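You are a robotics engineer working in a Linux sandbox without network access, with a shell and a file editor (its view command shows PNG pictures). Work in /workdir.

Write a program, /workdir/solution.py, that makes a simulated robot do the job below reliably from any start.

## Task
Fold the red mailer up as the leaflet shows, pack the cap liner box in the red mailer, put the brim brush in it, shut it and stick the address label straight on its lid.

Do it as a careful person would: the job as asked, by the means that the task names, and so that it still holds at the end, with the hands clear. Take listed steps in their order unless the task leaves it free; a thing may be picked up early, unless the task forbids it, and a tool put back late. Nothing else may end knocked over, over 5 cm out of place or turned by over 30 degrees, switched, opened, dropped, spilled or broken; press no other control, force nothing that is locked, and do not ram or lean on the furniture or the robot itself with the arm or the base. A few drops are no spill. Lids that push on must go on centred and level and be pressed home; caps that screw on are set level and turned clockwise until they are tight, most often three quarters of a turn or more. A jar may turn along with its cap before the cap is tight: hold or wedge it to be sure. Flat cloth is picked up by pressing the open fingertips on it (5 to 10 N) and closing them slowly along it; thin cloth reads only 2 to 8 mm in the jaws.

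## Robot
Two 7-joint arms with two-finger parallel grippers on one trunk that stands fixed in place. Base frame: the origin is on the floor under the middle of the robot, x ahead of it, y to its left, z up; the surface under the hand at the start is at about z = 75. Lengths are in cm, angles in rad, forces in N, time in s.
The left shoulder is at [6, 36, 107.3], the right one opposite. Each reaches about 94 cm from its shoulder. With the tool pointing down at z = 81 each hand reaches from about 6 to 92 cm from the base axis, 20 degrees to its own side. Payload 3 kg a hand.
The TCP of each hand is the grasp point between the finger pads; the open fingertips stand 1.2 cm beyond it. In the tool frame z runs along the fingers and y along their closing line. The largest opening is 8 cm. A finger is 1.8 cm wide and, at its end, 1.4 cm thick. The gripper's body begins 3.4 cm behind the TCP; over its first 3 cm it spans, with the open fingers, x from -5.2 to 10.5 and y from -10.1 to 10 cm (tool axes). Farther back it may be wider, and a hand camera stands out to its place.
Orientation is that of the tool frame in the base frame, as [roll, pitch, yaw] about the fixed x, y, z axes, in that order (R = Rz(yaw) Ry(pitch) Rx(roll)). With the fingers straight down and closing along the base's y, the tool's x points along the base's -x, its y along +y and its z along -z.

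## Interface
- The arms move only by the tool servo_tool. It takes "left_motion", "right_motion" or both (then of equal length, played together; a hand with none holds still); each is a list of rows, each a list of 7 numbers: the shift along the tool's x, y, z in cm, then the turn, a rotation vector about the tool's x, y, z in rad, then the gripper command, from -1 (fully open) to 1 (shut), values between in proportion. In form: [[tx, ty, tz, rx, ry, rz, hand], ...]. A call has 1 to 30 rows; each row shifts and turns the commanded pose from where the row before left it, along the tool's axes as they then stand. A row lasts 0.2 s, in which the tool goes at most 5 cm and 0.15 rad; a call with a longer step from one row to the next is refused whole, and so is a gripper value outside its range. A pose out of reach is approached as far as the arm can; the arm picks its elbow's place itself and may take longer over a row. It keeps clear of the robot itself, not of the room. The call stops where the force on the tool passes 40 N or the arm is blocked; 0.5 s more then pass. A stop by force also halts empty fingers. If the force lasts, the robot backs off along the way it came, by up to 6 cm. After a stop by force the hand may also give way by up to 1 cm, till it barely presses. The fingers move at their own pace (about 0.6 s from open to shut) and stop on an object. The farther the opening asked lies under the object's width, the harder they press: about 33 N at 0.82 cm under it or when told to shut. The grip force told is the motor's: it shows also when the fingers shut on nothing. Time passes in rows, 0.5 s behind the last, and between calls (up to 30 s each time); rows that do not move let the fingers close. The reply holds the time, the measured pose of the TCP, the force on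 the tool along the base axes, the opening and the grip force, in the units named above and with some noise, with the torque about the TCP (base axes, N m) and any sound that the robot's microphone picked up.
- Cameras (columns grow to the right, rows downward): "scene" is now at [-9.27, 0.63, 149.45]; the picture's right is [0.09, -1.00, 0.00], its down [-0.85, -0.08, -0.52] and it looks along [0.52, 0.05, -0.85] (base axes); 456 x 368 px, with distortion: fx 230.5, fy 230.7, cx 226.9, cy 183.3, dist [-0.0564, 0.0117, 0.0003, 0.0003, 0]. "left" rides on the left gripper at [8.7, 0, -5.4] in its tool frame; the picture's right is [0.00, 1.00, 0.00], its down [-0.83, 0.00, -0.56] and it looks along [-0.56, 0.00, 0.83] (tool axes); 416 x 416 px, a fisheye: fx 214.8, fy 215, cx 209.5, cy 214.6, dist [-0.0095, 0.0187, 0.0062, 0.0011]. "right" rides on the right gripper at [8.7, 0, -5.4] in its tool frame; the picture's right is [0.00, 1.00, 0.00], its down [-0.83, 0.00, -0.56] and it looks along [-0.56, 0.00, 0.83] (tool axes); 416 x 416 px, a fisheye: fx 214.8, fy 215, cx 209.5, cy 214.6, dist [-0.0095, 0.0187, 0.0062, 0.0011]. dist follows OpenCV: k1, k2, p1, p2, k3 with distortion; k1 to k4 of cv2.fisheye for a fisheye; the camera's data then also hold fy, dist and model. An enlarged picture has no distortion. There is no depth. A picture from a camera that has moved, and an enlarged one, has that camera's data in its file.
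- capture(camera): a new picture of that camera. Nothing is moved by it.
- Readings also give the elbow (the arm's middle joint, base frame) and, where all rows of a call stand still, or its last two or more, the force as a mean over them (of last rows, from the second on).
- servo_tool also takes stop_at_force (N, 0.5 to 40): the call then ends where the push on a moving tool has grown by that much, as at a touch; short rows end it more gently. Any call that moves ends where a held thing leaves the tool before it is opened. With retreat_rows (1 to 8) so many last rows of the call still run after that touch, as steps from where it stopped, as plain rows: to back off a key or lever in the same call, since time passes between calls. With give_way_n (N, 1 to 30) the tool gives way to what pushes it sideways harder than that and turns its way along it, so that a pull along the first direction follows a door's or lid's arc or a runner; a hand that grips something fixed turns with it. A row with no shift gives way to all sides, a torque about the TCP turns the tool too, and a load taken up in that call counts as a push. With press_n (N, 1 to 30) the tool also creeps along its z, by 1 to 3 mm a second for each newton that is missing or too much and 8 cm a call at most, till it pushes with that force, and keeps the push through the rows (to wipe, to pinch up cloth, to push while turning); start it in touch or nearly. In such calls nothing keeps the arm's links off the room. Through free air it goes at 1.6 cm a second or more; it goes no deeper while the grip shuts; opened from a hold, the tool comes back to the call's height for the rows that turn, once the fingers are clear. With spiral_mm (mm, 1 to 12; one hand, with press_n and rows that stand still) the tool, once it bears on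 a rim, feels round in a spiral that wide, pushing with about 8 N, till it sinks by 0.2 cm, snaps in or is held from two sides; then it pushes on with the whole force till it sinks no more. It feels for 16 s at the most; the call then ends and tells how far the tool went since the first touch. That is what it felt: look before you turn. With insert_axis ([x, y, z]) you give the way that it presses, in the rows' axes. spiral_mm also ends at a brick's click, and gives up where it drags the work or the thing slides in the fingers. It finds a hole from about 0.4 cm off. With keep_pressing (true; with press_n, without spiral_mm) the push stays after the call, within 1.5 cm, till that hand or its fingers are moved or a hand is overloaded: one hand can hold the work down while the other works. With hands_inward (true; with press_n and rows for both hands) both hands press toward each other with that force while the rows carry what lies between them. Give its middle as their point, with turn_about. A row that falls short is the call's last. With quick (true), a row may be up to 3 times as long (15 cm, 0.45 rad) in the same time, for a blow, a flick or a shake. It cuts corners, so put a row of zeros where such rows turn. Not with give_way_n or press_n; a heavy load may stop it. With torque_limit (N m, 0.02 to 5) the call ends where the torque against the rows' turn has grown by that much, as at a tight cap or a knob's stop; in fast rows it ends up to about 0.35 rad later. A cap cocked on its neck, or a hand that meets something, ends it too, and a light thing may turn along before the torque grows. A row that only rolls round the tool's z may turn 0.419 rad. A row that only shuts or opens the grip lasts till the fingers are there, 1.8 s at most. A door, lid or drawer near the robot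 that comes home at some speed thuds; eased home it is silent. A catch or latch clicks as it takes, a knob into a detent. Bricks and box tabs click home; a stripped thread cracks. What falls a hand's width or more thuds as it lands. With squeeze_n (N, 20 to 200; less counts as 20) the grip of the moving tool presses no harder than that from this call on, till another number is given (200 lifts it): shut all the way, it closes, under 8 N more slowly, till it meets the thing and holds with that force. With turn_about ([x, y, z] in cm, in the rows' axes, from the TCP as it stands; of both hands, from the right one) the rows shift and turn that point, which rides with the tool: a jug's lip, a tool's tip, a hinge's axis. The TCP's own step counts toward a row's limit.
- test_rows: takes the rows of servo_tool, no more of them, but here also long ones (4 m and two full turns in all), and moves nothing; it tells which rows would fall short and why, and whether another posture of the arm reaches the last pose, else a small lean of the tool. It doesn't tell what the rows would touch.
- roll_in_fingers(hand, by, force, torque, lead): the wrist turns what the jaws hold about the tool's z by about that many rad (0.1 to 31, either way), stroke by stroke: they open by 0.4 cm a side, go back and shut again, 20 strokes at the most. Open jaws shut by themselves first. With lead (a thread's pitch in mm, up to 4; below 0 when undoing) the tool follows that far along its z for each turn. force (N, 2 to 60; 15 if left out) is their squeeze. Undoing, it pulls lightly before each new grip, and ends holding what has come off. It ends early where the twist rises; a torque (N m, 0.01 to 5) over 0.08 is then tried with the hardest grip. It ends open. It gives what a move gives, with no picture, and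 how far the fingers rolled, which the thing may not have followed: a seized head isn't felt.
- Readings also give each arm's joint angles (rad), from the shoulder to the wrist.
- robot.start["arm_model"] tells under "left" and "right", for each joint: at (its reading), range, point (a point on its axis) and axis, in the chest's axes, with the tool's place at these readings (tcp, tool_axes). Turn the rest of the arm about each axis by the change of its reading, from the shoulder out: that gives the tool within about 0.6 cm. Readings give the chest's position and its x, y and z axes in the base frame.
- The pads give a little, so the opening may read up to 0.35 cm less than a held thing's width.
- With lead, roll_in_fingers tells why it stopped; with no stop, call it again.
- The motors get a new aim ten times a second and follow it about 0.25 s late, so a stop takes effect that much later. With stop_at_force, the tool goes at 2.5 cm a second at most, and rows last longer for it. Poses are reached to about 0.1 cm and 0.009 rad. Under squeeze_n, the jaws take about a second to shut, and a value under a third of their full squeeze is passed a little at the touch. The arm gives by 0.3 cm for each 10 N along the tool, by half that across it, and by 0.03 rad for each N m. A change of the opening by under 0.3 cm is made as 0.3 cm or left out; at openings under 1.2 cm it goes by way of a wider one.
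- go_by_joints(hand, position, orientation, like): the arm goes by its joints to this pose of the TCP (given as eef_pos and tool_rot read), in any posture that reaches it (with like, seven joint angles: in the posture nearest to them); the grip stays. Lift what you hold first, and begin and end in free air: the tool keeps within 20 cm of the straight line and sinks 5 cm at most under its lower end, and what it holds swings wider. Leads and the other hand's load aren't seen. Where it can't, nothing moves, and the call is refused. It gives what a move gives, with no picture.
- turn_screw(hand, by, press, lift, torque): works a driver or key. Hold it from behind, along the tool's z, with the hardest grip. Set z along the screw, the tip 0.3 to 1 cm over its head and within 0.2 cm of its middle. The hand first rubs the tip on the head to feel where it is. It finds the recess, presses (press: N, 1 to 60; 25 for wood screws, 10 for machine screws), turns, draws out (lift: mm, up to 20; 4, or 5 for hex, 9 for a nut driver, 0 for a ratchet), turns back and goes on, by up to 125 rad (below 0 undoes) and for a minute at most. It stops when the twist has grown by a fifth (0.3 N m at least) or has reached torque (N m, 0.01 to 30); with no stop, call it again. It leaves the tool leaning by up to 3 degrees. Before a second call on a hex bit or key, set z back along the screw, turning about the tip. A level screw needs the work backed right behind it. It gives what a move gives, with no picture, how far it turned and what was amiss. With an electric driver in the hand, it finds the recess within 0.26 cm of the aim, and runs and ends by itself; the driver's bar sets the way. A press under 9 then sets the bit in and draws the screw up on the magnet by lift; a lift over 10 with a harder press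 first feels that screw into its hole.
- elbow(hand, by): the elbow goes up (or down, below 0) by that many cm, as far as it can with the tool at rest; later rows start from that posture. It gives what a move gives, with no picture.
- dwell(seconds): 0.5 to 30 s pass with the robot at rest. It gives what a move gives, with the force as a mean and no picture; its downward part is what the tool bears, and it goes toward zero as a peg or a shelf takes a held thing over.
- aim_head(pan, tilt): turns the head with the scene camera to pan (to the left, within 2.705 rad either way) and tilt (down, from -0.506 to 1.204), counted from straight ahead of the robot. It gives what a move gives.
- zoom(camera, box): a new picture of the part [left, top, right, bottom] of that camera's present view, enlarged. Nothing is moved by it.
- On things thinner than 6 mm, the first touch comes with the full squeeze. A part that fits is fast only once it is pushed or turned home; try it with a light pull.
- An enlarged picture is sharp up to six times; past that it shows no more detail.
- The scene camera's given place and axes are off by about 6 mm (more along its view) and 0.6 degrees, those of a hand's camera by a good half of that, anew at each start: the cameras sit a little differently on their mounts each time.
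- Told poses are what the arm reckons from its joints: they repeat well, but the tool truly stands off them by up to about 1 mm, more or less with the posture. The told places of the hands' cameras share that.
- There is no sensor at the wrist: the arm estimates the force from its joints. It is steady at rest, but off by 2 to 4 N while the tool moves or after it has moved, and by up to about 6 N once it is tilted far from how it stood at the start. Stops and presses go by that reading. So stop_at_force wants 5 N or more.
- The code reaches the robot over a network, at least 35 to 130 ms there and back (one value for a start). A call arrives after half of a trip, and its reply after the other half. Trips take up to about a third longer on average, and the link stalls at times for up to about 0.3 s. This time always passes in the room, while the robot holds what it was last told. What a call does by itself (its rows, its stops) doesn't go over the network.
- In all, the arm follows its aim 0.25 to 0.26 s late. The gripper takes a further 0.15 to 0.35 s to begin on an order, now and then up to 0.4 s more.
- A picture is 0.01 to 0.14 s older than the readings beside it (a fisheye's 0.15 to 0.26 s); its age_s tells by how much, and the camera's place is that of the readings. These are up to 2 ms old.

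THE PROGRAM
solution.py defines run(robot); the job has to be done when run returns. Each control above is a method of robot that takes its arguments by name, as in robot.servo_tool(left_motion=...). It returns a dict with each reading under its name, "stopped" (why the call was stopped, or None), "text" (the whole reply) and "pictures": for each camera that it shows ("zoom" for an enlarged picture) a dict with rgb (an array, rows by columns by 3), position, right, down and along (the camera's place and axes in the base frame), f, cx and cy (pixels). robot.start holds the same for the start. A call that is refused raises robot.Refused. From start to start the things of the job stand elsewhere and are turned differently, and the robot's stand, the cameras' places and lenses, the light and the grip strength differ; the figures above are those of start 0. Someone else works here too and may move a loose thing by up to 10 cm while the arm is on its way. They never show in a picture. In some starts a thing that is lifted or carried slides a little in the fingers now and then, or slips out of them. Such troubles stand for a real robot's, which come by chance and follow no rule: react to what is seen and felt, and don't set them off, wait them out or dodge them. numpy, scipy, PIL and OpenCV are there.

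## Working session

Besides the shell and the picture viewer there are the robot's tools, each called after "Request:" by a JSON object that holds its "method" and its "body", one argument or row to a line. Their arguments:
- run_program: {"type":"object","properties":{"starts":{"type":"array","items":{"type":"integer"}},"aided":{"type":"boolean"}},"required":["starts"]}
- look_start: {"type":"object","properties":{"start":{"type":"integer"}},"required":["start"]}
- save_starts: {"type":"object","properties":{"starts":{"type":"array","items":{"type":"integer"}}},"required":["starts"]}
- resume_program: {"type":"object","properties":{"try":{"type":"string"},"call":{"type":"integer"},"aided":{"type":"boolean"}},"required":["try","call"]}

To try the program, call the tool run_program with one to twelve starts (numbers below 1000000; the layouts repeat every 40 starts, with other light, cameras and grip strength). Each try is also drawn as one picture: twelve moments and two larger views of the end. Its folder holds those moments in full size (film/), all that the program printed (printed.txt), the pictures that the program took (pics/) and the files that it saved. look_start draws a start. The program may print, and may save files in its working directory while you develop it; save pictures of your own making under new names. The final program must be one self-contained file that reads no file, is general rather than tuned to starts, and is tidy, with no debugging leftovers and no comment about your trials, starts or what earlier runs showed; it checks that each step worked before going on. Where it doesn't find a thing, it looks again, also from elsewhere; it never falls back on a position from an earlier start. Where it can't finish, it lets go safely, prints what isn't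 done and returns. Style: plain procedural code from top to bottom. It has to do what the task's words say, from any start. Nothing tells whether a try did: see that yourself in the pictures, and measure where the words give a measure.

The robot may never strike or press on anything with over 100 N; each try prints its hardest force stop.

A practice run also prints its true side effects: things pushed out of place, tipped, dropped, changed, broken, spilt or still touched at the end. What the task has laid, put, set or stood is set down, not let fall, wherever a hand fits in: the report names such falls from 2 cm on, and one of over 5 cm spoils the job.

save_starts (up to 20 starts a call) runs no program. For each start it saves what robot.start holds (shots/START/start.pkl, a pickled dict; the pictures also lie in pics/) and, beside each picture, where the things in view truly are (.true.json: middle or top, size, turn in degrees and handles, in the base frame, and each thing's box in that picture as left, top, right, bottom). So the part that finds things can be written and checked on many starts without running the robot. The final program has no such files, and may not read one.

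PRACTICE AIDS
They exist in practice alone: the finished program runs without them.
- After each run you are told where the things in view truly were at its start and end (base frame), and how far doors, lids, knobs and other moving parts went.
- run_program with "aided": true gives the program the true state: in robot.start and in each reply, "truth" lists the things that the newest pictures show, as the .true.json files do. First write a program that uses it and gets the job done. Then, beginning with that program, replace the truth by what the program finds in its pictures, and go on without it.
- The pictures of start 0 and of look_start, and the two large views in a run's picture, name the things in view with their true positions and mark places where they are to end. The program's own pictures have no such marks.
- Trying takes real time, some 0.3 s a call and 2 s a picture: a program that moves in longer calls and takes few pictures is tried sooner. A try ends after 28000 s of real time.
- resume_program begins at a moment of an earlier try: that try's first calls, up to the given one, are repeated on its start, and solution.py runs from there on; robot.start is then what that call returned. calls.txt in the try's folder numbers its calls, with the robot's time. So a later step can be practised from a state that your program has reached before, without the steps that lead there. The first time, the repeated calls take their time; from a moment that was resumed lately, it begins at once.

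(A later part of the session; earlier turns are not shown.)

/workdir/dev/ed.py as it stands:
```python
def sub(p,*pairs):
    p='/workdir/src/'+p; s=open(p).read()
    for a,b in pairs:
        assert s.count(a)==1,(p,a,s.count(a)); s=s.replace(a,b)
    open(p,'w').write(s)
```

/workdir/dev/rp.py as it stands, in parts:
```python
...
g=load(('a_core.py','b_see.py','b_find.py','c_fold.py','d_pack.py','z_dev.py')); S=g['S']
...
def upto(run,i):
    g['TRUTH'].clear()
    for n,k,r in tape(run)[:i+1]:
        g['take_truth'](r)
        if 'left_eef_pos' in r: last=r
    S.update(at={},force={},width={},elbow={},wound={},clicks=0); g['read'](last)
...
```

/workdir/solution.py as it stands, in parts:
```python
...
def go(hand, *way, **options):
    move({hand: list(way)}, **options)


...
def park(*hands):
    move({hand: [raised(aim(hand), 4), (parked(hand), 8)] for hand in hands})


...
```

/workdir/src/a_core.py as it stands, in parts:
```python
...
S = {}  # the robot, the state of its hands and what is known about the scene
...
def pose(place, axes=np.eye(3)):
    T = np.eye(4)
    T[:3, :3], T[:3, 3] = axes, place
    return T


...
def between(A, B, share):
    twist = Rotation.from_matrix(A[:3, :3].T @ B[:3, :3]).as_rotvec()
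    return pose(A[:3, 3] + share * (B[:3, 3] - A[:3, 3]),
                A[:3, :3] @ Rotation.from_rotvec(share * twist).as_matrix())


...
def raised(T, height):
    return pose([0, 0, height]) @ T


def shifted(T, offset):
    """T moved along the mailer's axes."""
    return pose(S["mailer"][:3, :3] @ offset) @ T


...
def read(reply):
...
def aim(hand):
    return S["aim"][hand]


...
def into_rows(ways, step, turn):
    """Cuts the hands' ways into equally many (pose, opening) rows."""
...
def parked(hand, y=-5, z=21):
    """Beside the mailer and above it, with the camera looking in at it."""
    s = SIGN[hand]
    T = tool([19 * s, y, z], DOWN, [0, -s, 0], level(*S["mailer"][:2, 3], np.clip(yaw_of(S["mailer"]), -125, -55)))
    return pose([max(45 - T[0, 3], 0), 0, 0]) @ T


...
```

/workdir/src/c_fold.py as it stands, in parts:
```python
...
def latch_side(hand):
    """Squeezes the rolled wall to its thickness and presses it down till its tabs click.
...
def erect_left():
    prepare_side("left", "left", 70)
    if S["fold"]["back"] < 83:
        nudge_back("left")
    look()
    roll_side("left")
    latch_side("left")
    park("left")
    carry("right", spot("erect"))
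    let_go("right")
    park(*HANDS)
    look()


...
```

Request:
{"method": "run_program", "body": {
  "starts": [212,224,226,228],
  "aided": true
}}

```text
start 212: the program ran to its end; ended at 723 s after 459 calls; force stops 0; side effects: none; picture: runs/108_start212/film.png
truly, at the start (base frame, cm): red mailer middle [54.5, 14.4, 75.1], turned -91.0 degrees; cap liner box middle [55.7, -20.3, 76.6], turned -74.0 degrees; red mailer inside top [54.9, 14.4, 75.3], turned -91.0 degrees; brim brush middle [48.5, -22.3, 76.7], turned -74.0 degrees; address label middle [66.3, -17.4, 83.3], turned -74.0 degrees; red mailer front wall middle [46.6, 14.6, 75.1], turned to 0.0 degrees (shut 90.0, open 0.0); red mailer left front ear middle [46.9, 24.7, 75.1], turned to -0.0 degrees (shut 90.0, open 0.0); red mailer left outer wall middle [54.8, 25.8, 75.1], turned to -0.0 degrees (shut 90.0, open 0.0); red mailer left wall top middle [54.8, 29.2, 75.1], turned to -0.0 degrees (shut 90.0, open 0.0); red mailer right front ear middle [46.5, 4.4, 75.1], turned to -0.0 degrees (shut 90.0, open 0.0); red mailer back wall middle [62.5, 14.2, 75.1], turned to -0.0 degrees (shut 90.0, open 0.0); red mailer left back ear middle [62.5, 24.4, 75.1], turned to 0.0 degrees (shut 90.0, open 0.0); red mailer right outer wall middle [54.3, 3.0, 75.1], turned to -0.0 degrees (shut 90.0, open 0.0); red mailer left inner wall middle [54.9, 32.5, 75.1], turned to -0.0 degrees (shut 90.0, open 0.0); red mailer right wall top middle [54.2, -0.4, 75.1], turned to -0.0 degrees (shut 90.0, open 0.0); red mailer right back ear middle [62.1, 4.1, 75.1], turned to 0.0 degrees (shut 90.0, open 0.0)
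truly, at the end (base frame, cm): address label middle [50.8, 12.7, 81.2], turned -87.0 degrees; red mailer left wall top middle [50.3, 23.4, 81.3], turned to 88.0 degrees (shut 90.0, open 0.0); red mailer right wall top middle [50.7, 7.4, 81.3], turned to 82.5 degrees (shut 90.0, open 0.0); red mailer left outer wall middle [50.3, 23.8, 78.2], turned to 89.5 degrees (shut 90.0, open 0.0); red mailer right front ear middle [47.9, 7.3, 78.1], turned to 89.4 degrees (shut 90.0, open 0.0); red mailer right outer wall middle [50.7, 7.1, 78.2], turned to 89.6 degrees (shut 90.0, open 0.0); red mailer left inner wall middle [50.3, 23.0, 78.3], turned to 91.3 degrees (shut 90.0, open 0.0); red mailer right lid wing middle [50.8, 8.3, 78.8], turned to 91.1 degrees (shut 90.0, open 0.0); red mailer right inner wall middle [50.7, 7.8, 78.4], turned to 96.8 degrees (shut 90.0, open 0.0); red mailer lid middle [50.5, 15.4, 81.0], turned to 91.5 degrees (shut 90.0, open 0.0); red mailer front wall middle [45.5, 15.3, 78.2], turned to 89.2 degrees (shut 90.0, open 0.0); red mailer tuck flap middle [45.8, 15.3, 78.1], turned to 88.1 degrees (shut 90.0, open 0.0); red mailer back wall middle [55.3, 15.5, 78.2], turned to 91.2 degrees (shut 90.0, open 0.0); parcel board middle [61.0, -18.8, 75.4], turned -75.0 degrees; label feeder middle [70.2, -16.3, 79.5], turned -75.0 degrees; box lid middle [76.3, 50.8, 85.0], turned -88.0 degrees
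truly, parts that move: red mailer front wall turns from 90 (shut) to 0 (open) degrees: 0 at the start, 0 to 146.9 on the way, 89.2 at the end; red mailer left front ear turns from 90 (shut) to 0 (open) degrees: -0 at the start, -24 to 149.5 on the way, 89.4 at the end; red mailer left outer wall turns from 90 (shut) to 0 (open) degrees: -0 at the start, -1.3 to 90.4 on the way, 89.5 at the end; red mailer left wall top turns from 90 (shut) to 0 (open) degrees: -0 at the start, -0 to 97.1 on the way, 88 at the end; red mailer right front ear turns from 90 (shut) to 0 (open) degrees: -0 at the start, -24 to 150.7 on the way, 89.4 at the end; red mailer back wall turns from 90 (shut) to 0 (open) degrees: -0 at the start, -0 to 153.9 on the way, 91.2 at the end; red mailer left back ear turns from 90 (shut) to 0 (open) degrees: 0 at the start, -46.5 to 149.7 on the way, 89.4 at the end; red mailer right outer wall turns from 90 (shut) to 0 (open) degrees: -0 at the start, -0.3 to 90.4 on the way, 89.6 at the end
The mailer is folded, packed, shut and labelled.

start 224: the program ran to its end; ended at 771 s after 472 calls; force stops 0; side effects: none; picture: runs/108_start224/film.png
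truly, at the start (base frame, cm): red mailer middle [51.2, 18.6, 75.1], turned -74.0 degrees; cap liner box middle [50.8, -17.0, 76.6], turned -90.0 degrees; red mailer inside top [51.6, 18.7, 75.3], turned -74.0 degrees; brim brush middle [43.3, -17.0, 76.7], turned -90.0 degrees; address label middle [61.8, -17.1, 83.3], turned -90.0 degrees; label feeder middle [65.9, -17.1, 79.5], turned -90.0 degrees; parcel board middle [56.3, -17.1, 75.4], turned -90.0 degrees; red mailer left lid wing middle [63.8, 31.9, 75.1], turned to 0.0 degrees (shut 90.0, open 0.0); red mailer left back ear middle [56.0, 30.4, 75.1], turned to 0.0 degrees (shut 90.0, open 0.0); red mailer lid middle [66.4, 22.8, 75.1], turned to -0.0 degrees (shut 90.0, open 0.0); red mailer back wall middle [58.9, 20.7, 75.1], turned to -0.0 degrees (shut 90.0, open 0.0); red mailer tuck flap middle [73.5, 24.8, 75.1], turned to -0.0 degrees (shut 90.0, open 0.0); red mailer left outer wall middle [48.1, 29.5, 75.1], turned to -0.0 degrees (shut 90.0, open 0.0); box lid middle [71.3, 55.8, 85.0], turned -88.0 degrees; red mailer left wall top middle [47.2, 32.8, 75.1], turned to -0.0 degrees (shut 90.0, open 0.0); cap brush middle [65.9, -37.8, 76.6], turned -62.0 degrees
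truly, at the end (base frame, cm): address label middle [51.0, 14.2, 81.2], turned -90.0 degrees; red mailer right wall top middle [51.1, 8.8, 81.2], turned to 94.8 degrees (shut 90.0, open 0.0); red mailer left wall top middle [51.0, 24.9, 81.3], turned to 90.2 degrees (shut 90.0, open 0.0); red mailer right front ear middle [48.3, 8.8, 78.1], turned to 89.4 degrees (shut 90.0, open 0.0); red mailer right outer wall middle [51.1, 8.5, 78.2], turned to 89.6 degrees (shut 90.0, open 0.0); red mailer left outer wall middle [51.0, 25.2, 78.2], turned to 89.5 degrees (shut 90.0, open 0.0); red mailer right lid wing middle [51.2, 9.7, 78.8], turned to 91.8 degrees (shut 90.0, open 0.0); red mailer left lid wing middle [51.2, 24.0, 78.8], turned to 91.2 degrees (shut 90.0, open 0.0); red mailer left inner wall middle [51.0, 24.5, 78.3], turned to 89.1 degrees (shut 90.0, open 0.0); red mailer right inner wall middle [51.1, 9.2, 78.2], turned to 84.5 degrees (shut 90.0, open 0.0); red mailer lid middle [51.1, 16.9, 81.0], turned to 91.5 degrees (shut 90.0, open 0.0); red mailer front wall middle [46.1, 16.9, 78.2], turned to 89.2 degrees (shut 90.0, open 0.0); red mailer tuck flap middle [46.4, 16.9, 78.1], turned to 88.1 degrees (shut 90.0, open 0.0); parcel board middle [56.2, -17.1, 75.4], turned -90.0 degrees; red mailer back wall middle [55.9, 16.9, 78.2], turned to 91.2 degrees (shut 90.0, open 0.0); label feeder middle [65.8, -17.1, 79.5], turned -90.0 degrees
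truly, parts that move: red mailer left lid wing turns from 90 (shut) to 0 (open) degrees: 0 at the start, -0.1 to 156.9 on the way, 91.2 at the end; red mailer left back ear turns from 90 (shut) to 0 (open) degrees: 0 at the start, -46.7 to 147.8 on the way, 89.4 at the end; red mailer lid turns from 90 (shut) to 0 (open) degrees: -0 at the start, -75.4 to 91.5 on the way, 91.5 at the end; red mailer back wall turns from 90 (shut) to 0 (open) degrees: -0 at the start, -0 to 154 on the way, 91.2 at the end; red mailer tuck flap turns from 90 (shut) to 0 (open) degrees: -0 at the start, -1.7 to 116.4 on the way, 88.1 at the end; red mailer left outer wall turns from 90 (shut) to 0 (open) degrees: -0 at the start, -0 to 90.4 on the way, 89.5 at the end; red mailer left wall top turns from 90 (shut) to 0 (open) degrees: -0 at the start, -0 to 97.7 on the way, 90.2 at the end; red mailer left inner wall turns from 90 (shut) to 0 (open) degrees: -0 at the start, -0 to 101.8 on the way, 89.1 at the end
The mailer is folded, packed, shut and labelled.

start 226: the program ran to its end; ended at 698 s after 447 calls; force stops 0; side effects: none; picture: runs/108_start226/film.png
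truly, at the start (base frame, cm): red mailer middle [59.1, 19.3, 75.1], turned -73.0 degrees; cap liner box middle [63.8, -13.3, 76.6], turned -84.0 degrees; red mailer inside top [59.4, 19.5, 75.3], turned -73.0 degrees; brim brush middle [56.3, -14.1, 76.7], turned -84.0 degrees; address label middle [74.7, -12.1, 83.3], turned -84.0 degrees; label feeder middle [78.8, -11.6, 79.5], turned -84.0 degrees; parcel board middle [69.2, -12.7, 75.4], turned -84.0 degrees; red mailer back wall middle [66.7, 21.7, 75.1], turned to -0.0 degrees (shut 90.0, open 0.0); red mailer left outer wall middle [55.6, 30.2, 75.1], turned to -0.0 degrees (shut 90.0, open 0.0); red mailer left back ear middle [63.5, 31.3, 75.1], turned to 0.0 degrees (shut 90.0, open 0.0); red mailer left wall top middle [54.6, 33.4, 75.1], turned to -0.0 degrees (shut 90.0, open 0.0); red mailer front wall middle [51.5, 17.0, 75.1], turned to 0.0 degrees (shut 90.0, open 0.0); red mailer left front ear middle [48.6, 26.7, 75.1], turned to -0.0 degrees (shut 90.0, open 0.0); red mailer lid middle [74.1, 24.1, 75.1], turned to -0.0 degrees (shut 90.0, open 0.0); red mailer left lid wing middle [71.2, 33.1, 75.1], turned to 0.0 degrees (shut 90.0, open 0.0); red mailer left inner wall middle [53.6, 36.6, 75.1], turned to -0.0 degrees (shut 90.0, open 0.0)
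truly, at the end (base frame, cm): address label middle [52.2, 18.7, 81.2], turned -88.0 degrees; red mailer left wall top middle [51.8, 29.3, 81.3], turned to 89.8 degrees (shut 90.0, open 0.0); red mailer right wall top middle [52.2, 13.3, 81.2], turned to 94.5 degrees (shut 90.0, open 0.0); red mailer left outer wall middle [51.7, 29.7, 78.2], turned to 89.5 degrees (shut 90.0, open 0.0); red mailer right outer wall middle [52.2, 13.0, 78.2], turned to 89.6 degrees (shut 90.0, open 0.0); red mailer right lid wing middle [52.4, 14.2, 78.8], turned to 91.7 degrees (shut 90.0, open 0.0); red mailer left inner wall middle [51.8, 29.0, 78.3], turned to 89.5 degrees (shut 90.0, open 0.0); red mailer right inner wall middle [52.2, 13.7, 78.2], turned to 84.8 degrees (shut 90.0, open 0.0); red mailer lid middle [52.0, 21.3, 81.0], turned to 91.5 degrees (shut 90.0, open 0.0); red mailer front wall middle [47.0, 21.2, 78.2], turned to 89.2 degrees (shut 90.0, open 0.0); red mailer tuck flap middle [47.3, 21.2, 78.1], turned to 88.1 degrees (shut 90.0, open 0.0); red mailer back wall middle [56.8, 21.5, 78.2], turned to 91.2 degrees (shut 90.0, open 0.0); parcel board middle [69.2, -12.7, 75.4], turned -84.0 degrees; label feeder middle [78.7, -11.7, 79.5], turned -84.0 degrees; box lid middle [81.3, 60.8, 85.0], turned -88.0 degrees; baseball cap middle [82.2, 61.4, 79.9], its own corners [[67.3, 68.0, 76.5], [68.3, 53.0, 76.3], [89.3, 53.8, 76.5], [95.0, 70.7, 81.2]], 68% lying open
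truly, parts that move: red mailer back wall turns from 90 (shut) to 0 (open) degrees: -0 at the start, -0 to 153.1 on the way, 91.2 at the end; red mailer left outer wall turns from 90 (shut) to 0 (open) degrees: -0 at the start, -0 to 90.4 on the way, 89.5 at the end; red mailer left back ear turns from 90 (shut) to 0 (open) degrees: 0 at the start, -43.6 to 147.8 on the way, 89.4 at the end; red mailer left wall top turns from 90 (shut) to 0 (open) degrees: -0 at the start, -0 to 97 on the way, 89.8 at the end; red mailer front wall turns from 90 (shut) to 0 (open) degrees: 0 at the start, 0 to 146.7 on the way, 89.2 at the end; red mailer left front ear turns from 90 (shut) to 0 (open) degrees: -0 at the start, -23.4 to 151.5 on the way, 89.4 at the end; red mailer lid turns from 90 (shut) to 0 (open) degrees: -0 at the start, -77.5 to 91.5 on the way, 91.5 at the end; red mailer left lid wing turns from 90 (shut) to 0 (open) degrees: 0 at the start, -0.1 to 157.5 on the way, 91.4 at the end
The mailer is folded, packed, shut and labelled.

start 228: the program ran to its end; ended at 797 s after 500 calls; force stops 0; side effects: none; picture: runs/108_start228/film.png
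truly, at the start (base frame, cm): red mailer middle [44.8, 5.6, 75.1], turned -79.0 degrees; cap liner box middle [50.5, -28.0, 76.6], turned -94.0 degrees; red mailer inside top [45.2, 5.6, 75.3], turned -79.0 degrees; brim brush middle [43.0, -27.4, 76.7], turned -94.0 degrees; address label middle [61.5, -28.8, 83.3], turned -94.0 degrees; red mailer tuck flap middle [67.5, 10.1, 75.1], turned to -0.0 degrees (shut 90.0, open 0.0); red mailer lid middle [60.2, 8.7, 75.1], turned to -0.0 degrees (shut 90.0, open 0.0); red mailer left lid wing middle [58.3, 17.9, 75.1], turned to 0.0 degrees (shut 90.0, open 0.0); red mailer right lid wing middle [62.1, -0.6, 75.1], turned to 0.0 degrees (shut 90.0, open 0.0); mailer leaflet middle [89.3, -3.7, 88.3], turned -90.0 degrees; red mailer back wall middle [52.6, 7.1, 75.1], turned to -0.0 degrees (shut 90.0, open 0.0); red mailer left back ear middle [50.4, 17.0, 75.1], turned to 0.0 degrees (shut 90.0, open 0.0); parcel board middle [56.0, -28.4, 75.4], turned -94.0 degrees; red mailer right back ear middle [54.5, -2.8, 75.1], turned to 0.0 degrees (shut 90.0, open 0.0); label feeder middle [65.5, -29.1, 79.5], turned -94.0 degrees; box lid middle [71.3, 45.8, 85.0], turned -88.0 degrees
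truly, at the end (base frame, cm): red mailer middle [50.6, 7.4, 75.1], turned -89.0 degrees; address label middle [50.7, 4.7, 81.2], turned -89.0 degrees; red mailer left wall top middle [50.5, 15.4, 81.3], turned to 89.2 degrees (shut 90.0, open 0.0); red mailer right wall top middle [50.7, -0.6, 81.2], turned to 94.8 degrees (shut 90.0, open 0.0); red mailer right outer wall middle [50.7, -1.0, 78.2], turned to 89.6 degrees (shut 90.0, open 0.0); red mailer left outer wall middle [50.5, 15.8, 78.2], turned to 89.5 degrees (shut 90.0, open 0.0); red mailer right lid wing middle [50.9, 0.2, 78.8], turned to 90.5 degrees (shut 90.0, open 0.0); red mailer left inner wall middle [50.5, 15.0, 78.3], turned to 90.1 degrees (shut 90.0, open 0.0); red mailer right inner wall middle [50.7, -0.2, 78.2], turned to 84.5 degrees (shut 90.0, open 0.0); red mailer lid middle [50.7, 7.4, 81.0], turned to 91.5 degrees (shut 90.0, open 0.0); red mailer front wall middle [45.7, 7.3, 78.2], turned to 89.2 degrees (shut 90.0, open 0.0); red mailer tuck flap middle [46.0, 7.3, 78.1], turned to 88.1 degrees (shut 90.0, open 0.0); red mailer back wall middle [55.5, 7.5, 78.2], turned to 91.2 degrees (shut 90.0, open 0.0); parcel board middle [55.9, -28.4, 75.4], turned -94.0 degrees; label feeder middle [65.5, -29.1, 79.5], turned -94.0 degrees; box lid middle [71.3, 45.8, 85.0], turned -88.0 degrees
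truly, parts that move: red mailer tuck flap turns from 90 (shut) to 0 (open) degrees: -0 at the start, -1 to 115.5 on the way, 88.1 at the end; red mailer lid turns from 90 (shut) to 0 (open) degrees: -0 at the start, -76.9 to 91.5 on the way, 91.5 at the end; red mailer left lid wing turns from 90 (shut) to 0 (open) degrees: 0 at the start, -0.1 to 156.1 on the way, 90.6 at the end; red mailer right lid wing turns from 90 (shut) to 0 (open) degrees: 0 at the start, 0 to 155.9 on the way, 90.5 at the end; red mailer back wall turns from 90 (shut) to 0 (open) degrees: -0 at the start, -0 to 153.5 on the way, 91.2 at the end; red mailer left back ear turns from 90 (shut) to 0 (open) degrees: 0 at the start, -45 to 145.5 on the way, 89.4 at the end; red mailer right back ear turns from 90 (shut) to 0 (open) degrees: 0 at the start, -45 to 144 on the way, 89.4 at the end; red mailer left wall top turns from 90 (shut) to 0 (open) degrees: -0 at the start, -0 to 96.4 on the way, 89.2 at the end
Setback in trying to roll the left wall over its ears: a hand could not go its way.
The left hand is held up: a hand could not go its way.
The mailer is folded, packed, shut and labelled.
```

```bash
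cd /workdir; ./sm 108; grep -h "slide\|found.*label" runs/108*/log.txt; grep -B6 -A14 "SETBACK" runs/108_start228/log.txt | cut -c1-330
```

```text
== 108_start212 459 723.2 s  looks<.8: 
  la.82 li.86 br.88 li.79 li.81 Pli0.87 0.12 0.85 br.88 br.89 br.86 Pbr0.72 0.69 0.58 la.01 la.85 la.81 la.25 la.48  press:3
liner [-0.28,0.71,2.00] 2.0 brush [0.11,0.30,3.80] 0.0 label [2.71,0.21,6.20] 1.0 F=89 B=91 lid=92 tuck=88 Lw=91 Lf=89 Lb=89 
== 108_start224 472 771.0 s  looks<.8: 
  la.85 li.85 br.85 li.79 li.81 Pli0.85 0.15 0.82 br.87 br.87 br.85 Pbr0.7 0.69 0.62 la.00 la.87 la.82 la.22 la.48  press:3
liner [-0.40,0.60,2.00] 2.0 brush [0.00,0.30,3.80] 0.0 label [2.70,-0.00,6.20] 0.0 F=89 B=91 lid=92 tuck=88 Lw=91 Lf=89 Lb=89 
== 108_start226 447 697.9 s  looks<.8: 
  la.81 li.84 br.88 li.76 li.79 Pli0.84 0.14 0.77 br.88 br.86 br.82 Pbr0.71 0.71 0.52 la.01 la.86 la.80 la.23 la.45  press:3
liner [-0.38,0.71,2.00] -1.0 brush [-0.19,0.21,3.80] 0.0 label [2.61,0.11,6.20] 0.0 F=89 B=91 lid=92 tuck=88 Lw=91 Lf=89 Lb=89 
== 108_start228 500 796.5 s  looks<.8: #287 q0.75 
  !! 223 left hand out of reach, approached as far as the arm can row 4 (row 4: the arm would meet the other arm; short by 1.1 cm and 0.122 rad)
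SETBACK #223 a hand could not go its way move:210 < park:276 < erect_left:1364 < carry_out:1899
  !! 225 left hand out of reach, approached as far as the arm can row 1 (row 1: the arm would meet the other arm; short by 1.4 cm and 0.0 rad)
  la.86 li.86 br.86 li.64 li.50 Pli0.83 0.16 0.82 br.88 br.87 br.82 Pbr0.69 0.69 0.52 la.00 la.88 la.83 la.19 la.52  press:3
liner [0.21,0.60,2.00] -0.0 brush [-0.10,0.20,3.80] -1.0 label [2.70,0.05,6.20] -0.0 F=89 B=91 lid=92 tuck=88 Lw=91 Lf=89 Lb=89 
01:00:52
  found #20 label q0.82 [0.16,0.17,0.18]-0.5
  found #413 label q0.01 [-36.46,-1.34,-1.70]-8.8
  found #418 label q0.85 [0.20,0.17,0.18]-1.0
  found #423 label q0.81 [0.08,0.09,0.18]-1.0
  found #431 label q0.25 [0.28,4.36,-11.67]0.0
  slide 0.91 [0.04,-0.17] 1.5
  found #459 label q0.48 [-0.02,-0.00,0.40]-0.2
  found #20 label q0.85 [0.18,0.03,0.18]-0.5
  found #426 label q0.00 [-35.91,-6.40,-1.70]8.0
  found #431 label q0.87 [0.18,-0.05,0.18]-0.5
  found #436 label q0.82 [0.06,-0.13,0.18]-0.5
  found #444 label q0.22 [0.04,2.15,-11.47]-3.5
  slide 0.92 [-0.04,-0.08] 0.6
  found #472 label q0.48 [-0.05,0.00,0.40]-0.0
  found #20 label q0.81 [0.06,0.27,0.18]-0.5
  found #401 label q0.01 [-36.69,-14.48,-1.70]19.8
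  found #406 label q0.86 [0.10,0.27,0.18]0.0
  found #411 label q0.80 [0.14,0.23,0.18]0.0
  found #419 label q0.23 [0.28,4.39,-11.72]-1.0
  slide 0.92 [-0.12,-0.28] 0.6
  found #447 label q0.45 [-0.06,0.11,0.40]-0.4
  found #20 label q0.86 [0.16,-0.02,0.18]-1.0
  found #454 label q0.00 [-37.60,-9.03,-1.70]22.8
  found #459 label q0.88 [0.16,-0.10,0.18]-1.0
  found #464 label q0.83 [0.08,-0.02,0.18]-0.5
  found #472 label q0.19 [0.37,4.24,-11.52]-1.5
  slide 0.93 [-0.22,-0.09] 0.4
  found #500 label q0.52 [-0.06,-0.06,0.40]-0.4
[raised] #204 L[-9.2,-1.2,11.2] f[-1,1,2] w5.64 d[-0.06,-0.10]0.1 B=75 Lo=66 Lt=7 Li=6 
  look #212 q0.93 e[-0.1,0.0]-0 B=86 tuck=10 Lf=88(-8) Lo=29 Lt=1 Li=1 
[cage] #216 L[-7.1,-1.3,3.3] f[0,-1,4] w2.76 d[0.00,-0.03]0.1 Lb=90 Lo=89 Lt=96 Li=54 
  >> 219 heard: click
[press] #221 L[-7.8,-1.2,1.8] f[1,0,9] w1.25 d[0.10,0.07]0.1 B=88 Lt=89 Li=90 
  !! 223 left hand out of reach, approached as far as the arm can row 4 (row 4: the arm would meet the other arm; short by 1.1 cm and 0.122 rad)
SETBACK #223 a hand could not go its way move:210 < park:276 < erect_left:1364 < carry_out:1899
[state] #223 L[-10.1,-1.9,14.6] f[1,1,-0] w4.75 R[5.5,-4.8,4.2] f[-1,0,4] w0.29 d[0.10,0.07]0.1 
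  !! 225 left hand out of reach, approached as far as the arm can row 1 (row 1: the arm would meet the other arm; short by 1.4 cm and 0.0 rad)
  look #236 q0.98 e[-0.1,-0.0]0 tuck=1 
  look #241 q0.98 e[-0.0,0.0]0 
== roll the left wall over its ears 1 404.3
== roll the right wall over its ears 0 404.3
  look #246 q0.93 e[-0.1,0.0]0 
[grab] #249 R[5.6,-4.8,4.3] f[-1,0,3] w0.29 d[-0.08,0.05]-0.2 
  look #253 q0.93 e[-0.0,-0.0]-0 
[carried] #254 R[5.6,-4.8,4.3] f[0,-1,4] w0.29 d[-0.07,0.10]0.0 
  look #261 q0.99 e[-0.0,0.0]0 Lf=89(-9) 
  look #266 q0.89 e[-0.0,0.1]0 Lf=89(-8) 
[tuck] #268 L[-3.6,6.0,19.0] f[1,0,1] w0.29 d[0.14,0.40]-0.1 
  look #272 q0.86 e[-0.1,0.1]0 Lf=89(-9) 
```

```bash
cd /workdir; grep -B7 -A5 "SETBACK" runs/100_start206/log.txt | cut -c1-330 | head -24; grep -h "!!" runs/09[0-8]*/log.txt runs/10[0-8]*/log.txt | sed -E 's/ *!! [0-9]+//' | cut -c1-170 | sort | uniq -c | sort -rn | head -20; grep "stretched" -B6 -A6 runs/105_start206/log.txt | cut -c1-220
```

```text
  look #242 q0.88 e[0.1,0.0]0 
[cage] #246 R[7.2,-1.3,3.1] f[-0,1,2] w2.78 d[0.14,0.04]-0.0 lid=-2 Rb=90 Ro=90 Rt=99 Ri=51 
  >> 249 heard: click
[press] #251 R[7.9,-1.2,1.8] f[1,1,10] w1.26 d[0.08,0.23]-0.0 Rt=89 Ri=90 
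  look #257 q0.85 e[0.2,0.0]-0 
[wing] #259 L[-3.8,5.6,19.0] f[-2,1,1] w0.29 R[3.9,2.9,11.9] f[3,-2,-0] w0.0 d[-0.06,-0.40]1.0 tilt3 B=89 Rw=158 
  !! 262 right hand out of reach, approached as far as the arm can row 3 (row 3: joint 5, 6 at its end (1 is at the shoulder); short by 0.5 cm and 0.105 rad)
SETBACK #262 a hand could not go its way move:210 < park:276 < erect_right:1365 < carry_out:1817
[state] #262 L[-3.7,5.5,19.0] f[1,0,1] w0.29 R[13.6,7.3,18.7] f[-1,1,-2] w1.2 d[0.07,-0.15]0.0 Rw=92 
  !! 264 right hand out of reach, approached as far as the arm can row 2 (row 2: joint 5, 6 at its end (1 is at the shoulder); short by 0.5 cm and 0.0 rad)
  !! 268 right hand out of reach, approached as far as the arm can row 1 (row 1: joint 5, 6 at its end (1 is at the shoulder); short by 2.7 cm and 0.0 rad)
  look #275 q0.96 e[0.1,0.1]0 
  look #280 q0.98 e[0.2,0.1]0 Rf=89(-9) 
--
   match brush True (9, 3.2, 1.8) 0.88 True
  found #332 brush q0.88 [-0.13,-0.34,0.00]-179.0
plan liner [(-1.15, 'right', 0.53), (-1.72, 'left', 0.43)]
  found #337 liner q0.61 [-0.07,-0.22,0.00]2.0
  found #340 liner q0.59 [-0.36,0.37,0.00]9.0
[gripped] #343 R[36.5,31.3,1.9] f[-0,0,2] w4.45 d[0.16,-0.09]-0.0 
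  STOP 344 stopped in row 5 (right hand): the held thing left the tool; the commanded pose is now the measured one
SETBACK #345 the liner has slipped out check_load:154 < move:209 < go:217 < place:1608
[state] #345 L[-28.7,-12.3,26.0] f[1,-0,1] w8.0 R[38.9,33.1,9.0] f[-1,0,-2] w0.0 d[0.16,-0.09]-0.0 
  look #358 q0.96 e[0.1,0.1]0 
      3  right hand out of reach, approached as far as the arm can row 1 (row 1: joint 5, 6 at its end (1 is at the shoulder); short by 0.9 cm and 0.052 rad)
      3  right hand out of reach, approached as far as the arm can row 1 (row 1: joint 5, 6 at its end (1 is at the shoulder); short by 0.5 cm and 0.017 rad)
      2  right hand out of reach, approached as far as the arm can row 3 (row 3: joint 5, 6 at its end (1 is at the shoulder); short by 0.5 cm and 0.105 rad)
      2  right hand out of reach, approached as far as the arm can row 2 (row 2: joint 5, 6 at its end (1 is at the shoulder); short by 0.5 cm and 0.0 rad)
      2  right hand out of reach, approached as far as the arm can row 1 (row 1: joint 5, 6 at its end (1 is at the shoulder); short by 2.7 cm and 0.0 rad)
      2  left hand out of reach, approached as far as the arm can row 1 (row 1: the arm would meet the other arm; short by 1.4 cm and 0.0 rad)
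      1  right hand out of reach, approached as far as the arm can row 5 (row 5: joint 6, 7 at its end (1 is at the shoulder); short by 0.5 cm and 0.017 rad)
      1  right hand out of reach, approached as far as the arm can row 4 (row 4: joint 6, 7 at its end (1 is at the shoulder); short by 0.9 cm and 0.017 rad)
      1  right hand out of reach, approached as far as the arm can row 3 (row 3: joint 6, 7 at its end (1 is at the shoulder); short by 2.4 cm and 0.017 rad)
      1  right hand out of reach, approached as far as the arm can row 3 (row 3: joint 6, 7 at its end (1 is at the shoulder); short by 1.9 cm and 0.105 rad)
      1  right hand out of reach, approached as far as the arm can row 3 (row 3: joint 6, 7 at its end (1 is at the shoulder); short by 1.1 cm and 0.017 rad)
      1  right hand out of reach, approached as far as the arm can row 2 (row 2: joint 6, 7 at its end (1 is at the shoulder); short by 3.9 cm and 0.017 rad)
      1  right hand out of reach, approached as far as the arm can row 2 (row 2: joint 6, 7 at its end (1 is at the shoulder); short by 0.8 cm and 0.017 rad)
      1  right hand out of reach, approached as far as the arm can row 2 (row 2: joint 5, 6 at its end (1 is at the shoulder); short by 0.5 cm and 0.035 rad)
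      1  right hand out of reach, approached as far as the arm can row 18 (row 18: the arm would meet the other arm; short by 0.8 cm and 0.017 rad)
      1  right hand out of reach, approached as far as the arm can row 12 (row 12: the arm is stretched; short by 0.5 cm and 0.14 rad)
      1  right hand out of reach, approached as far as the arm can row 12 (row 12: joint 6, 7 at its end (1 is at the shoulder); short by 1.1 cm and 0.017 rad)
      1  right hand out of reach, approached as far as the arm can row 1 (row 1: the arm is stretched; short by 1.1 cm and 0.0 rad)
      1  right hand out of reach, approached as far as the arm can row 1 (row 1: the arm is stretched; short by 0.8 cm and 0.0 rad)
      1  right hand out of reach, approached as far as the arm can row 1 (row 1: joint 5, 6 at its end (1 is at the shoulder); short by 0.8 cm and 0.017 rad)
[down] #438 R[3.8,0.4,3.9] f[1,-1,4] w4.39 d[-0.17,-0.08]-0.9 
  packed? liner 0.81 0.16 0.78
  look #449 q0.95 e[0.2,0.0]-0 Lf=89(-9) Rf=89(-9) 
== put the brim brush in 0 760.9
   match brush True (9, 3.2, 1.8) 0.87 True
  found #453 brush q0.87 [-0.10,-0.42,0.00]0.0
  !! 455 right hand out of reach, approached as far as the arm can row 12 (row 12: the arm is stretched; short by 0.5 cm and 0.14 rad)
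SETBACK #455 a hand could not go its way move:210 < go:217 < travel:235 < pack:2054
[state] #455 L[-28.6,-12.4,26.0] f[-1,0,1] w8.0 R[31.0,37.9,24.0] f[-1,-1,-1] w0.0 d[0.07,-0.14]0.0 
  !! 459 right hand out of reach, approached as far as the arm can row 1 (row 1: the arm is stretched; short by 0.8 cm and 0.0 rad)
  !! 461 right hand out of reach, approached as far as the arm can row 1 (row 1: the arm is stretched; short by 1.1 cm and 0.0 rad)
  look #468 q0.97 e[0.1,0.0]0 Rf=89(-8) 
  look #473 q0.96 e[0.1,0.0]-0 Lf=89(-8) 
== put the brim brush in 1 801.0
   match brush True (9, 3.2, 1.8) 0.87 True
  found #477 brush q0.87 [-0.18,-0.38,0.00]-179.0
plan brush -1.49 right 4.3
```

```bash
cd /workdir; sed -n 257,264p runs/100_start206/calls.txt; cat src/a_core.py > solution.py; cat >> solution.py <<'E'

def heard(r): pass
def rows_of(hand, way):
    rows = into_rows({hand: way}, 4.0, 0.145)[hand]
    A, out = aim(hand), []
    for T, o in rows[:30]:
        D = np.linalg.inv(A) @ T
        out.append([float(v) for v in (*D[:3, 3], *Rotation.from_matrix(D[:3, :3]).as_rotvec(), 1)]); A = T
    return out
def run(robot):
    S.update(robot=robot, at={}, force={}, width={}, elbow={}, wound={}, clicks=0, load=None)
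    read(robot.start); S.update(aim=dict(S["at"]), opening=dict(S["width"]))
    print(robot.start["right_joint angles"], robot.start["right_eef_pos"], robot.start["right_elbow"], aim("right")[:3,:3].round(2))
    S["mailer"] = MAILER
    print((np.linalg.inv(MAILER)@aim("right")).round(2))
    A, P = aim("right"), parked("right")
    def at(T, place): return pose(place, T[:3, :3])
    C = {"now": [raised(A, 4), P], "direct": [P], "out then": [shifted(A, [5, 0, 0]), P],
         "turn in place": [at(P, shifted(A, [4, 0, 0])[:3, 3]), P],
         "out fwd": [shifted(A, [4, -6, 0]), P],
         "half": [at(between(A, P, 0.5), shifted(A, [3, 0, 0])[:3, 3]), P]}
    for k, way in C.items():
        print(k, robot.test_rows(right_motion=rows_of("right", way))["text"][:300])
E
python - <<'E'
import sys; sys.path.insert(0,'/workdir/dev')
import os; os.chdir('/workdir/dev')
from rp import *
upto('100_start206',258); T=g['true_state']()
print(T if not isinstance(T,tuple) else T[0])
E
```

```text
257 406.3 s zoom
258 411.8 s servo_tool
259 416.8 s servo_tool
260 421.4 s dwell
261 425.7 s servo_tool
262 428.2 s servo_tool
263 429.8 s servo_tool
264 430.8 s servo_tool
[  49.8   28.3 -107.    89.8   89.3   -1.2   -0.9   89.4   89.4    0.3
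   89.5   90.2   89.2   89.4   89.4    0.    89.5   88.9   90.4]
```

```bash
cd /workdir; sed -i 's/^def heard(r): pass/MAILER = level(49.8, 28.3, -107)\ndef heard(r): pass/' solution.py; python -m py_compile solution.py && echo ok
```

```text
ok
```

Request:
{"method": "resume_program", "body": {
  "try": "100_start206",
  "call": 261,
  "aided": true
}}

```text
start 206: the program ran to its end; ended at 426 s after 6 calls; force stops 0; side effects: parcel flap is still touched; picture: runs/109_start206/film.png
truly, at the start (base frame, cm): red mailer middle [59.9, 22.1, 75.1], turned -124.0 degrees; cap liner box middle [69.7, -11.5, 76.6], turned 85.0 degrees; red mailer inside top [60.2, 21.9, 75.3], turned -124.0 degrees; brim brush middle [77.2, -12.1, 76.7], turned 85.0 degrees; address label middle [58.7, -10.7, 83.3], turned 85.0 degrees; label feeder middle [54.7, -10.4, 79.5], turned 85.0 degrees; red mailer right front ear middle [47.8, 18.1, 75.1], turned to -0.0 degrees (shut 90.0, open 0.0); red mailer front wall middle [53.3, 26.5, 75.1], turned to 0.0 degrees (shut 90.0, open 0.0); parcel board middle [64.3, -11.1, 75.4], turned 85.0 degrees; red mailer right outer wall middle [53.5, 12.6, 75.1], turned to -0.0 degrees (shut 90.0, open 0.0); red mailer right wall top middle [51.6, 9.8, 75.1], turned to -0.0 degrees (shut 90.0, open 0.0); red mailer left front ear middle [59.1, 34.9, 75.1], turned to -0.0 degrees (shut 90.0, open 0.0); red mailer right inner wall middle [49.8, 7.1, 75.1], turned to -0.0 degrees (shut 90.0, open 0.0); cap brush middle [70.9, -32.8, 76.6], turned -62.0 degrees; red mailer right back ear middle [60.7, 9.3, 75.1], turned to 0.0 degrees (shut 90.0, open 0.0); red mailer back wall middle [66.5, 17.7, 75.1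], turned to -0.0 degrees (shut 90.0, open 0.0)
truly, at the end (base frame, cm): red mailer middle [49.9, 28.3, 75.3], turned -107.0 degrees; cap liner box middle [69.7, -11.5, 76.6], turned 85.0 degrees; red mailer inside top [50.2, 28.2, 75.4], turned -107.0 degrees; brim brush middle [77.2, -12.1, 76.7], turned 85.0 degrees; address label middle [58.7, -10.7, 83.3], turned 85.0 degrees; red mailer tuck flap middle [55.2, 26.6, 93.4], turned to -1.2 degrees (shut 90.0, open 0.0); red mailer right lid wing middle [50.7, 20.6, 86.0], turned to 91.9 degrees (shut 90.0, open 0.0); red mailer lid middle [54.9, 26.7, 86.0], turned to -0.4 degrees (shut 90.0, open 0.0); red mailer left lid wing middle [57.7, 35.7, 86.0], turned to 0.3 degrees (shut 90.0, open 0.0); red mailer right wall top middle [47.6, 20.6, 81.4], turned to 88.9 degrees (shut 90.0, open 0.0); red mailer right back ear middle [50.2, 19.8, 78.1], turned to 89.4 degrees (shut 90.0, open 0.0); red mailer left wall top middle [52.3, 35.9, 81.4], turned to 90.2 degrees (shut 90.0, open 0.0); red mailer right outer wall middle [47.5, 20.3, 78.3], turned to 89.5 degrees (shut 90.0, open 0.0); red mailer right inner wall middle [47.7, 21.0, 78.4], turned to 90.4 degrees (shut 90.0, open 0.0); red mailer back wall middle [54.6, 26.8, 78.2], turned to 89.4 degrees (shut 90.0, open 0.0); red mailer right front ear middle [44.9, 21.4, 78.2], turned to 89.4 degrees (shut 90.0, open 0.0)
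truly, parts that move: red mailer right front ear turns from 90 (shut) to 0 (open) degrees: -0 at the start, -23.5 to 154.6 on the way, 89.4 at the end; red mailer front wall turns from 90 (shut) to 0 (open) degrees: 0 at the start, 0 to 146.8 on the way, 89.8 at the end; red mailer right outer wall turns from 90 (shut) to 0 (open) degrees: -0 at the start, -0.5 to 90.4 on the way, 89.5 at the end; red mailer right wall top turns from 90 (shut) to 0 (open) degrees: -0 at the start, -0.2 to 98.9 on the way, 88.9 at the end; red mailer left front ear turns from 90 (shut) to 0 (open) degrees: -0 at the start, -23.5 to 152.6 on the way, 89.4 at the end; red mailer right inner wall turns from 90 (shut) to 0 (open) degrees: -0 at the start, -0 to 110.3 on the way, 90.4 at the end; red mailer right back ear turns from 90 (shut) to 0 (open) degrees: 0 at the start, -43.4 to 145.9 on the way, 89.4 at the end; red mailer back wall turns from 90 (shut) to 0 (open) degrees: -0 at the start, -0 to 153 on the way, 89.4 at the end
[-0.106, 1.164, 1.299, 1.587, 1.96, -0.536, -1.435] [53.74, 12.48, 90.4] [36.6, -31.3, 117.79] [[-0.96  0.25  0.16]
 [ 0.29  0.67  0.69]
 [ 0.07  0.7  -0.71]]
[[ 1.000e-02 -7.100e-01 -7.000e-01  1.398e+01]
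 [-1.000e+00  4.000e-02 -5.000e-02  8.390e+00]
 [ 7.000e-02  7.000e-01 -7.100e-01  1.540e+01]
 [ 0.000e+00  0.000e+00  0.000e+00  1.000e+00]]
now right hand would fall short: row 3, 4, 5, 6, 7, 8, 9, 10, 11, 12, 13 (row 3: joint 5, 6 at its end (1 is at the shoulder); short by 0.5 cm and 0.122 rad; another posture of the arm reaches the last pose)
direct right hand would fall short: row 3, 4, 5, 6, 7, 8, 9, 10, 11, 12 (row 3: joint 5, 6 at its end (1 is at the shoulder); short by 0.7 cm and 0.14 rad; another posture of the arm reaches the last pose)
out then right hand would fall short: row 5, 6, 7, 8, 9, 10, 11, 12, 13, 14 (row 5: joint 5, 6 at its end (1 is at the shoulder); short by 0.5 cm and 0.087 rad; another posture of the arm reaches the last pose)
turn in place right hand would fall short: row 2, 3, 4, 5, 6, 7, 8, 9, 10, 11, 12, 13, 14, 15 (row 2: joint 5, 6 at its end (1 is at the shoulder); short by 0.2 cm and 0.052 rad; another posture of the arm reaches the last pose)
out fwd right hand would fall short: row 6, 7, 8, 9, 10, 11, 12, 13, 14 (row 6: joint 5, 6 at its end (1 is at the shoulder); short by 0.5 cm and 0.122 rad; another posture of the arm reaches the last pose)
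half right hand would fall short: row 2, 3, 4, 5, 6, 7, 8, 9, 10, 11, 12 (row 2: joint 6 at its end (1 is at the shoulder); short by 0.2 cm and 0.052 rad; another posture of the arm reaches the last pose)
```

```bash
cd /workdir/dev; cat > e18.py <<'E'
from ed import sub
sub('../src/c_fold.py',('''    latch_side("left")
    park("left")
''','''    latch_side("left")
    go("left", shifted(aim("left"), [-7, 0, 5]), (parked("left"), 8))
'''))
E
python e18.py; cd ..; src/mkfinal; timeout 500 python src/dry.py 8 28 6 2>&1 | tail -12 | cut -c1-200; src/mkfinal; cp solution.py dev/final3.py
```

```text
undefined set() unused {'run'}
twice set()
 1878 11215 84908 ../solution.py
TypeError: list indices must be integers or slices, not str
"""

The above exception was the direct cause of the following exception:

Traceback (most recent call last):
  File "/workdir/src/dry.py", line 101, in <module>
    for l in Pool(2).imap(one,[int(a) for a in sys.argv[1:]] or range(40)):
             ~~~~~~~~~~~~^^^^^^^^^^^^^^^^^^^^^^^^^^^^^^^^^^^^^^^^^^^^^^^^^
TypeError: list indices must be integers or slices, not str
undefined set() unused {'run'}
twice set()
 1878 11215 84908 ../solution.py
```

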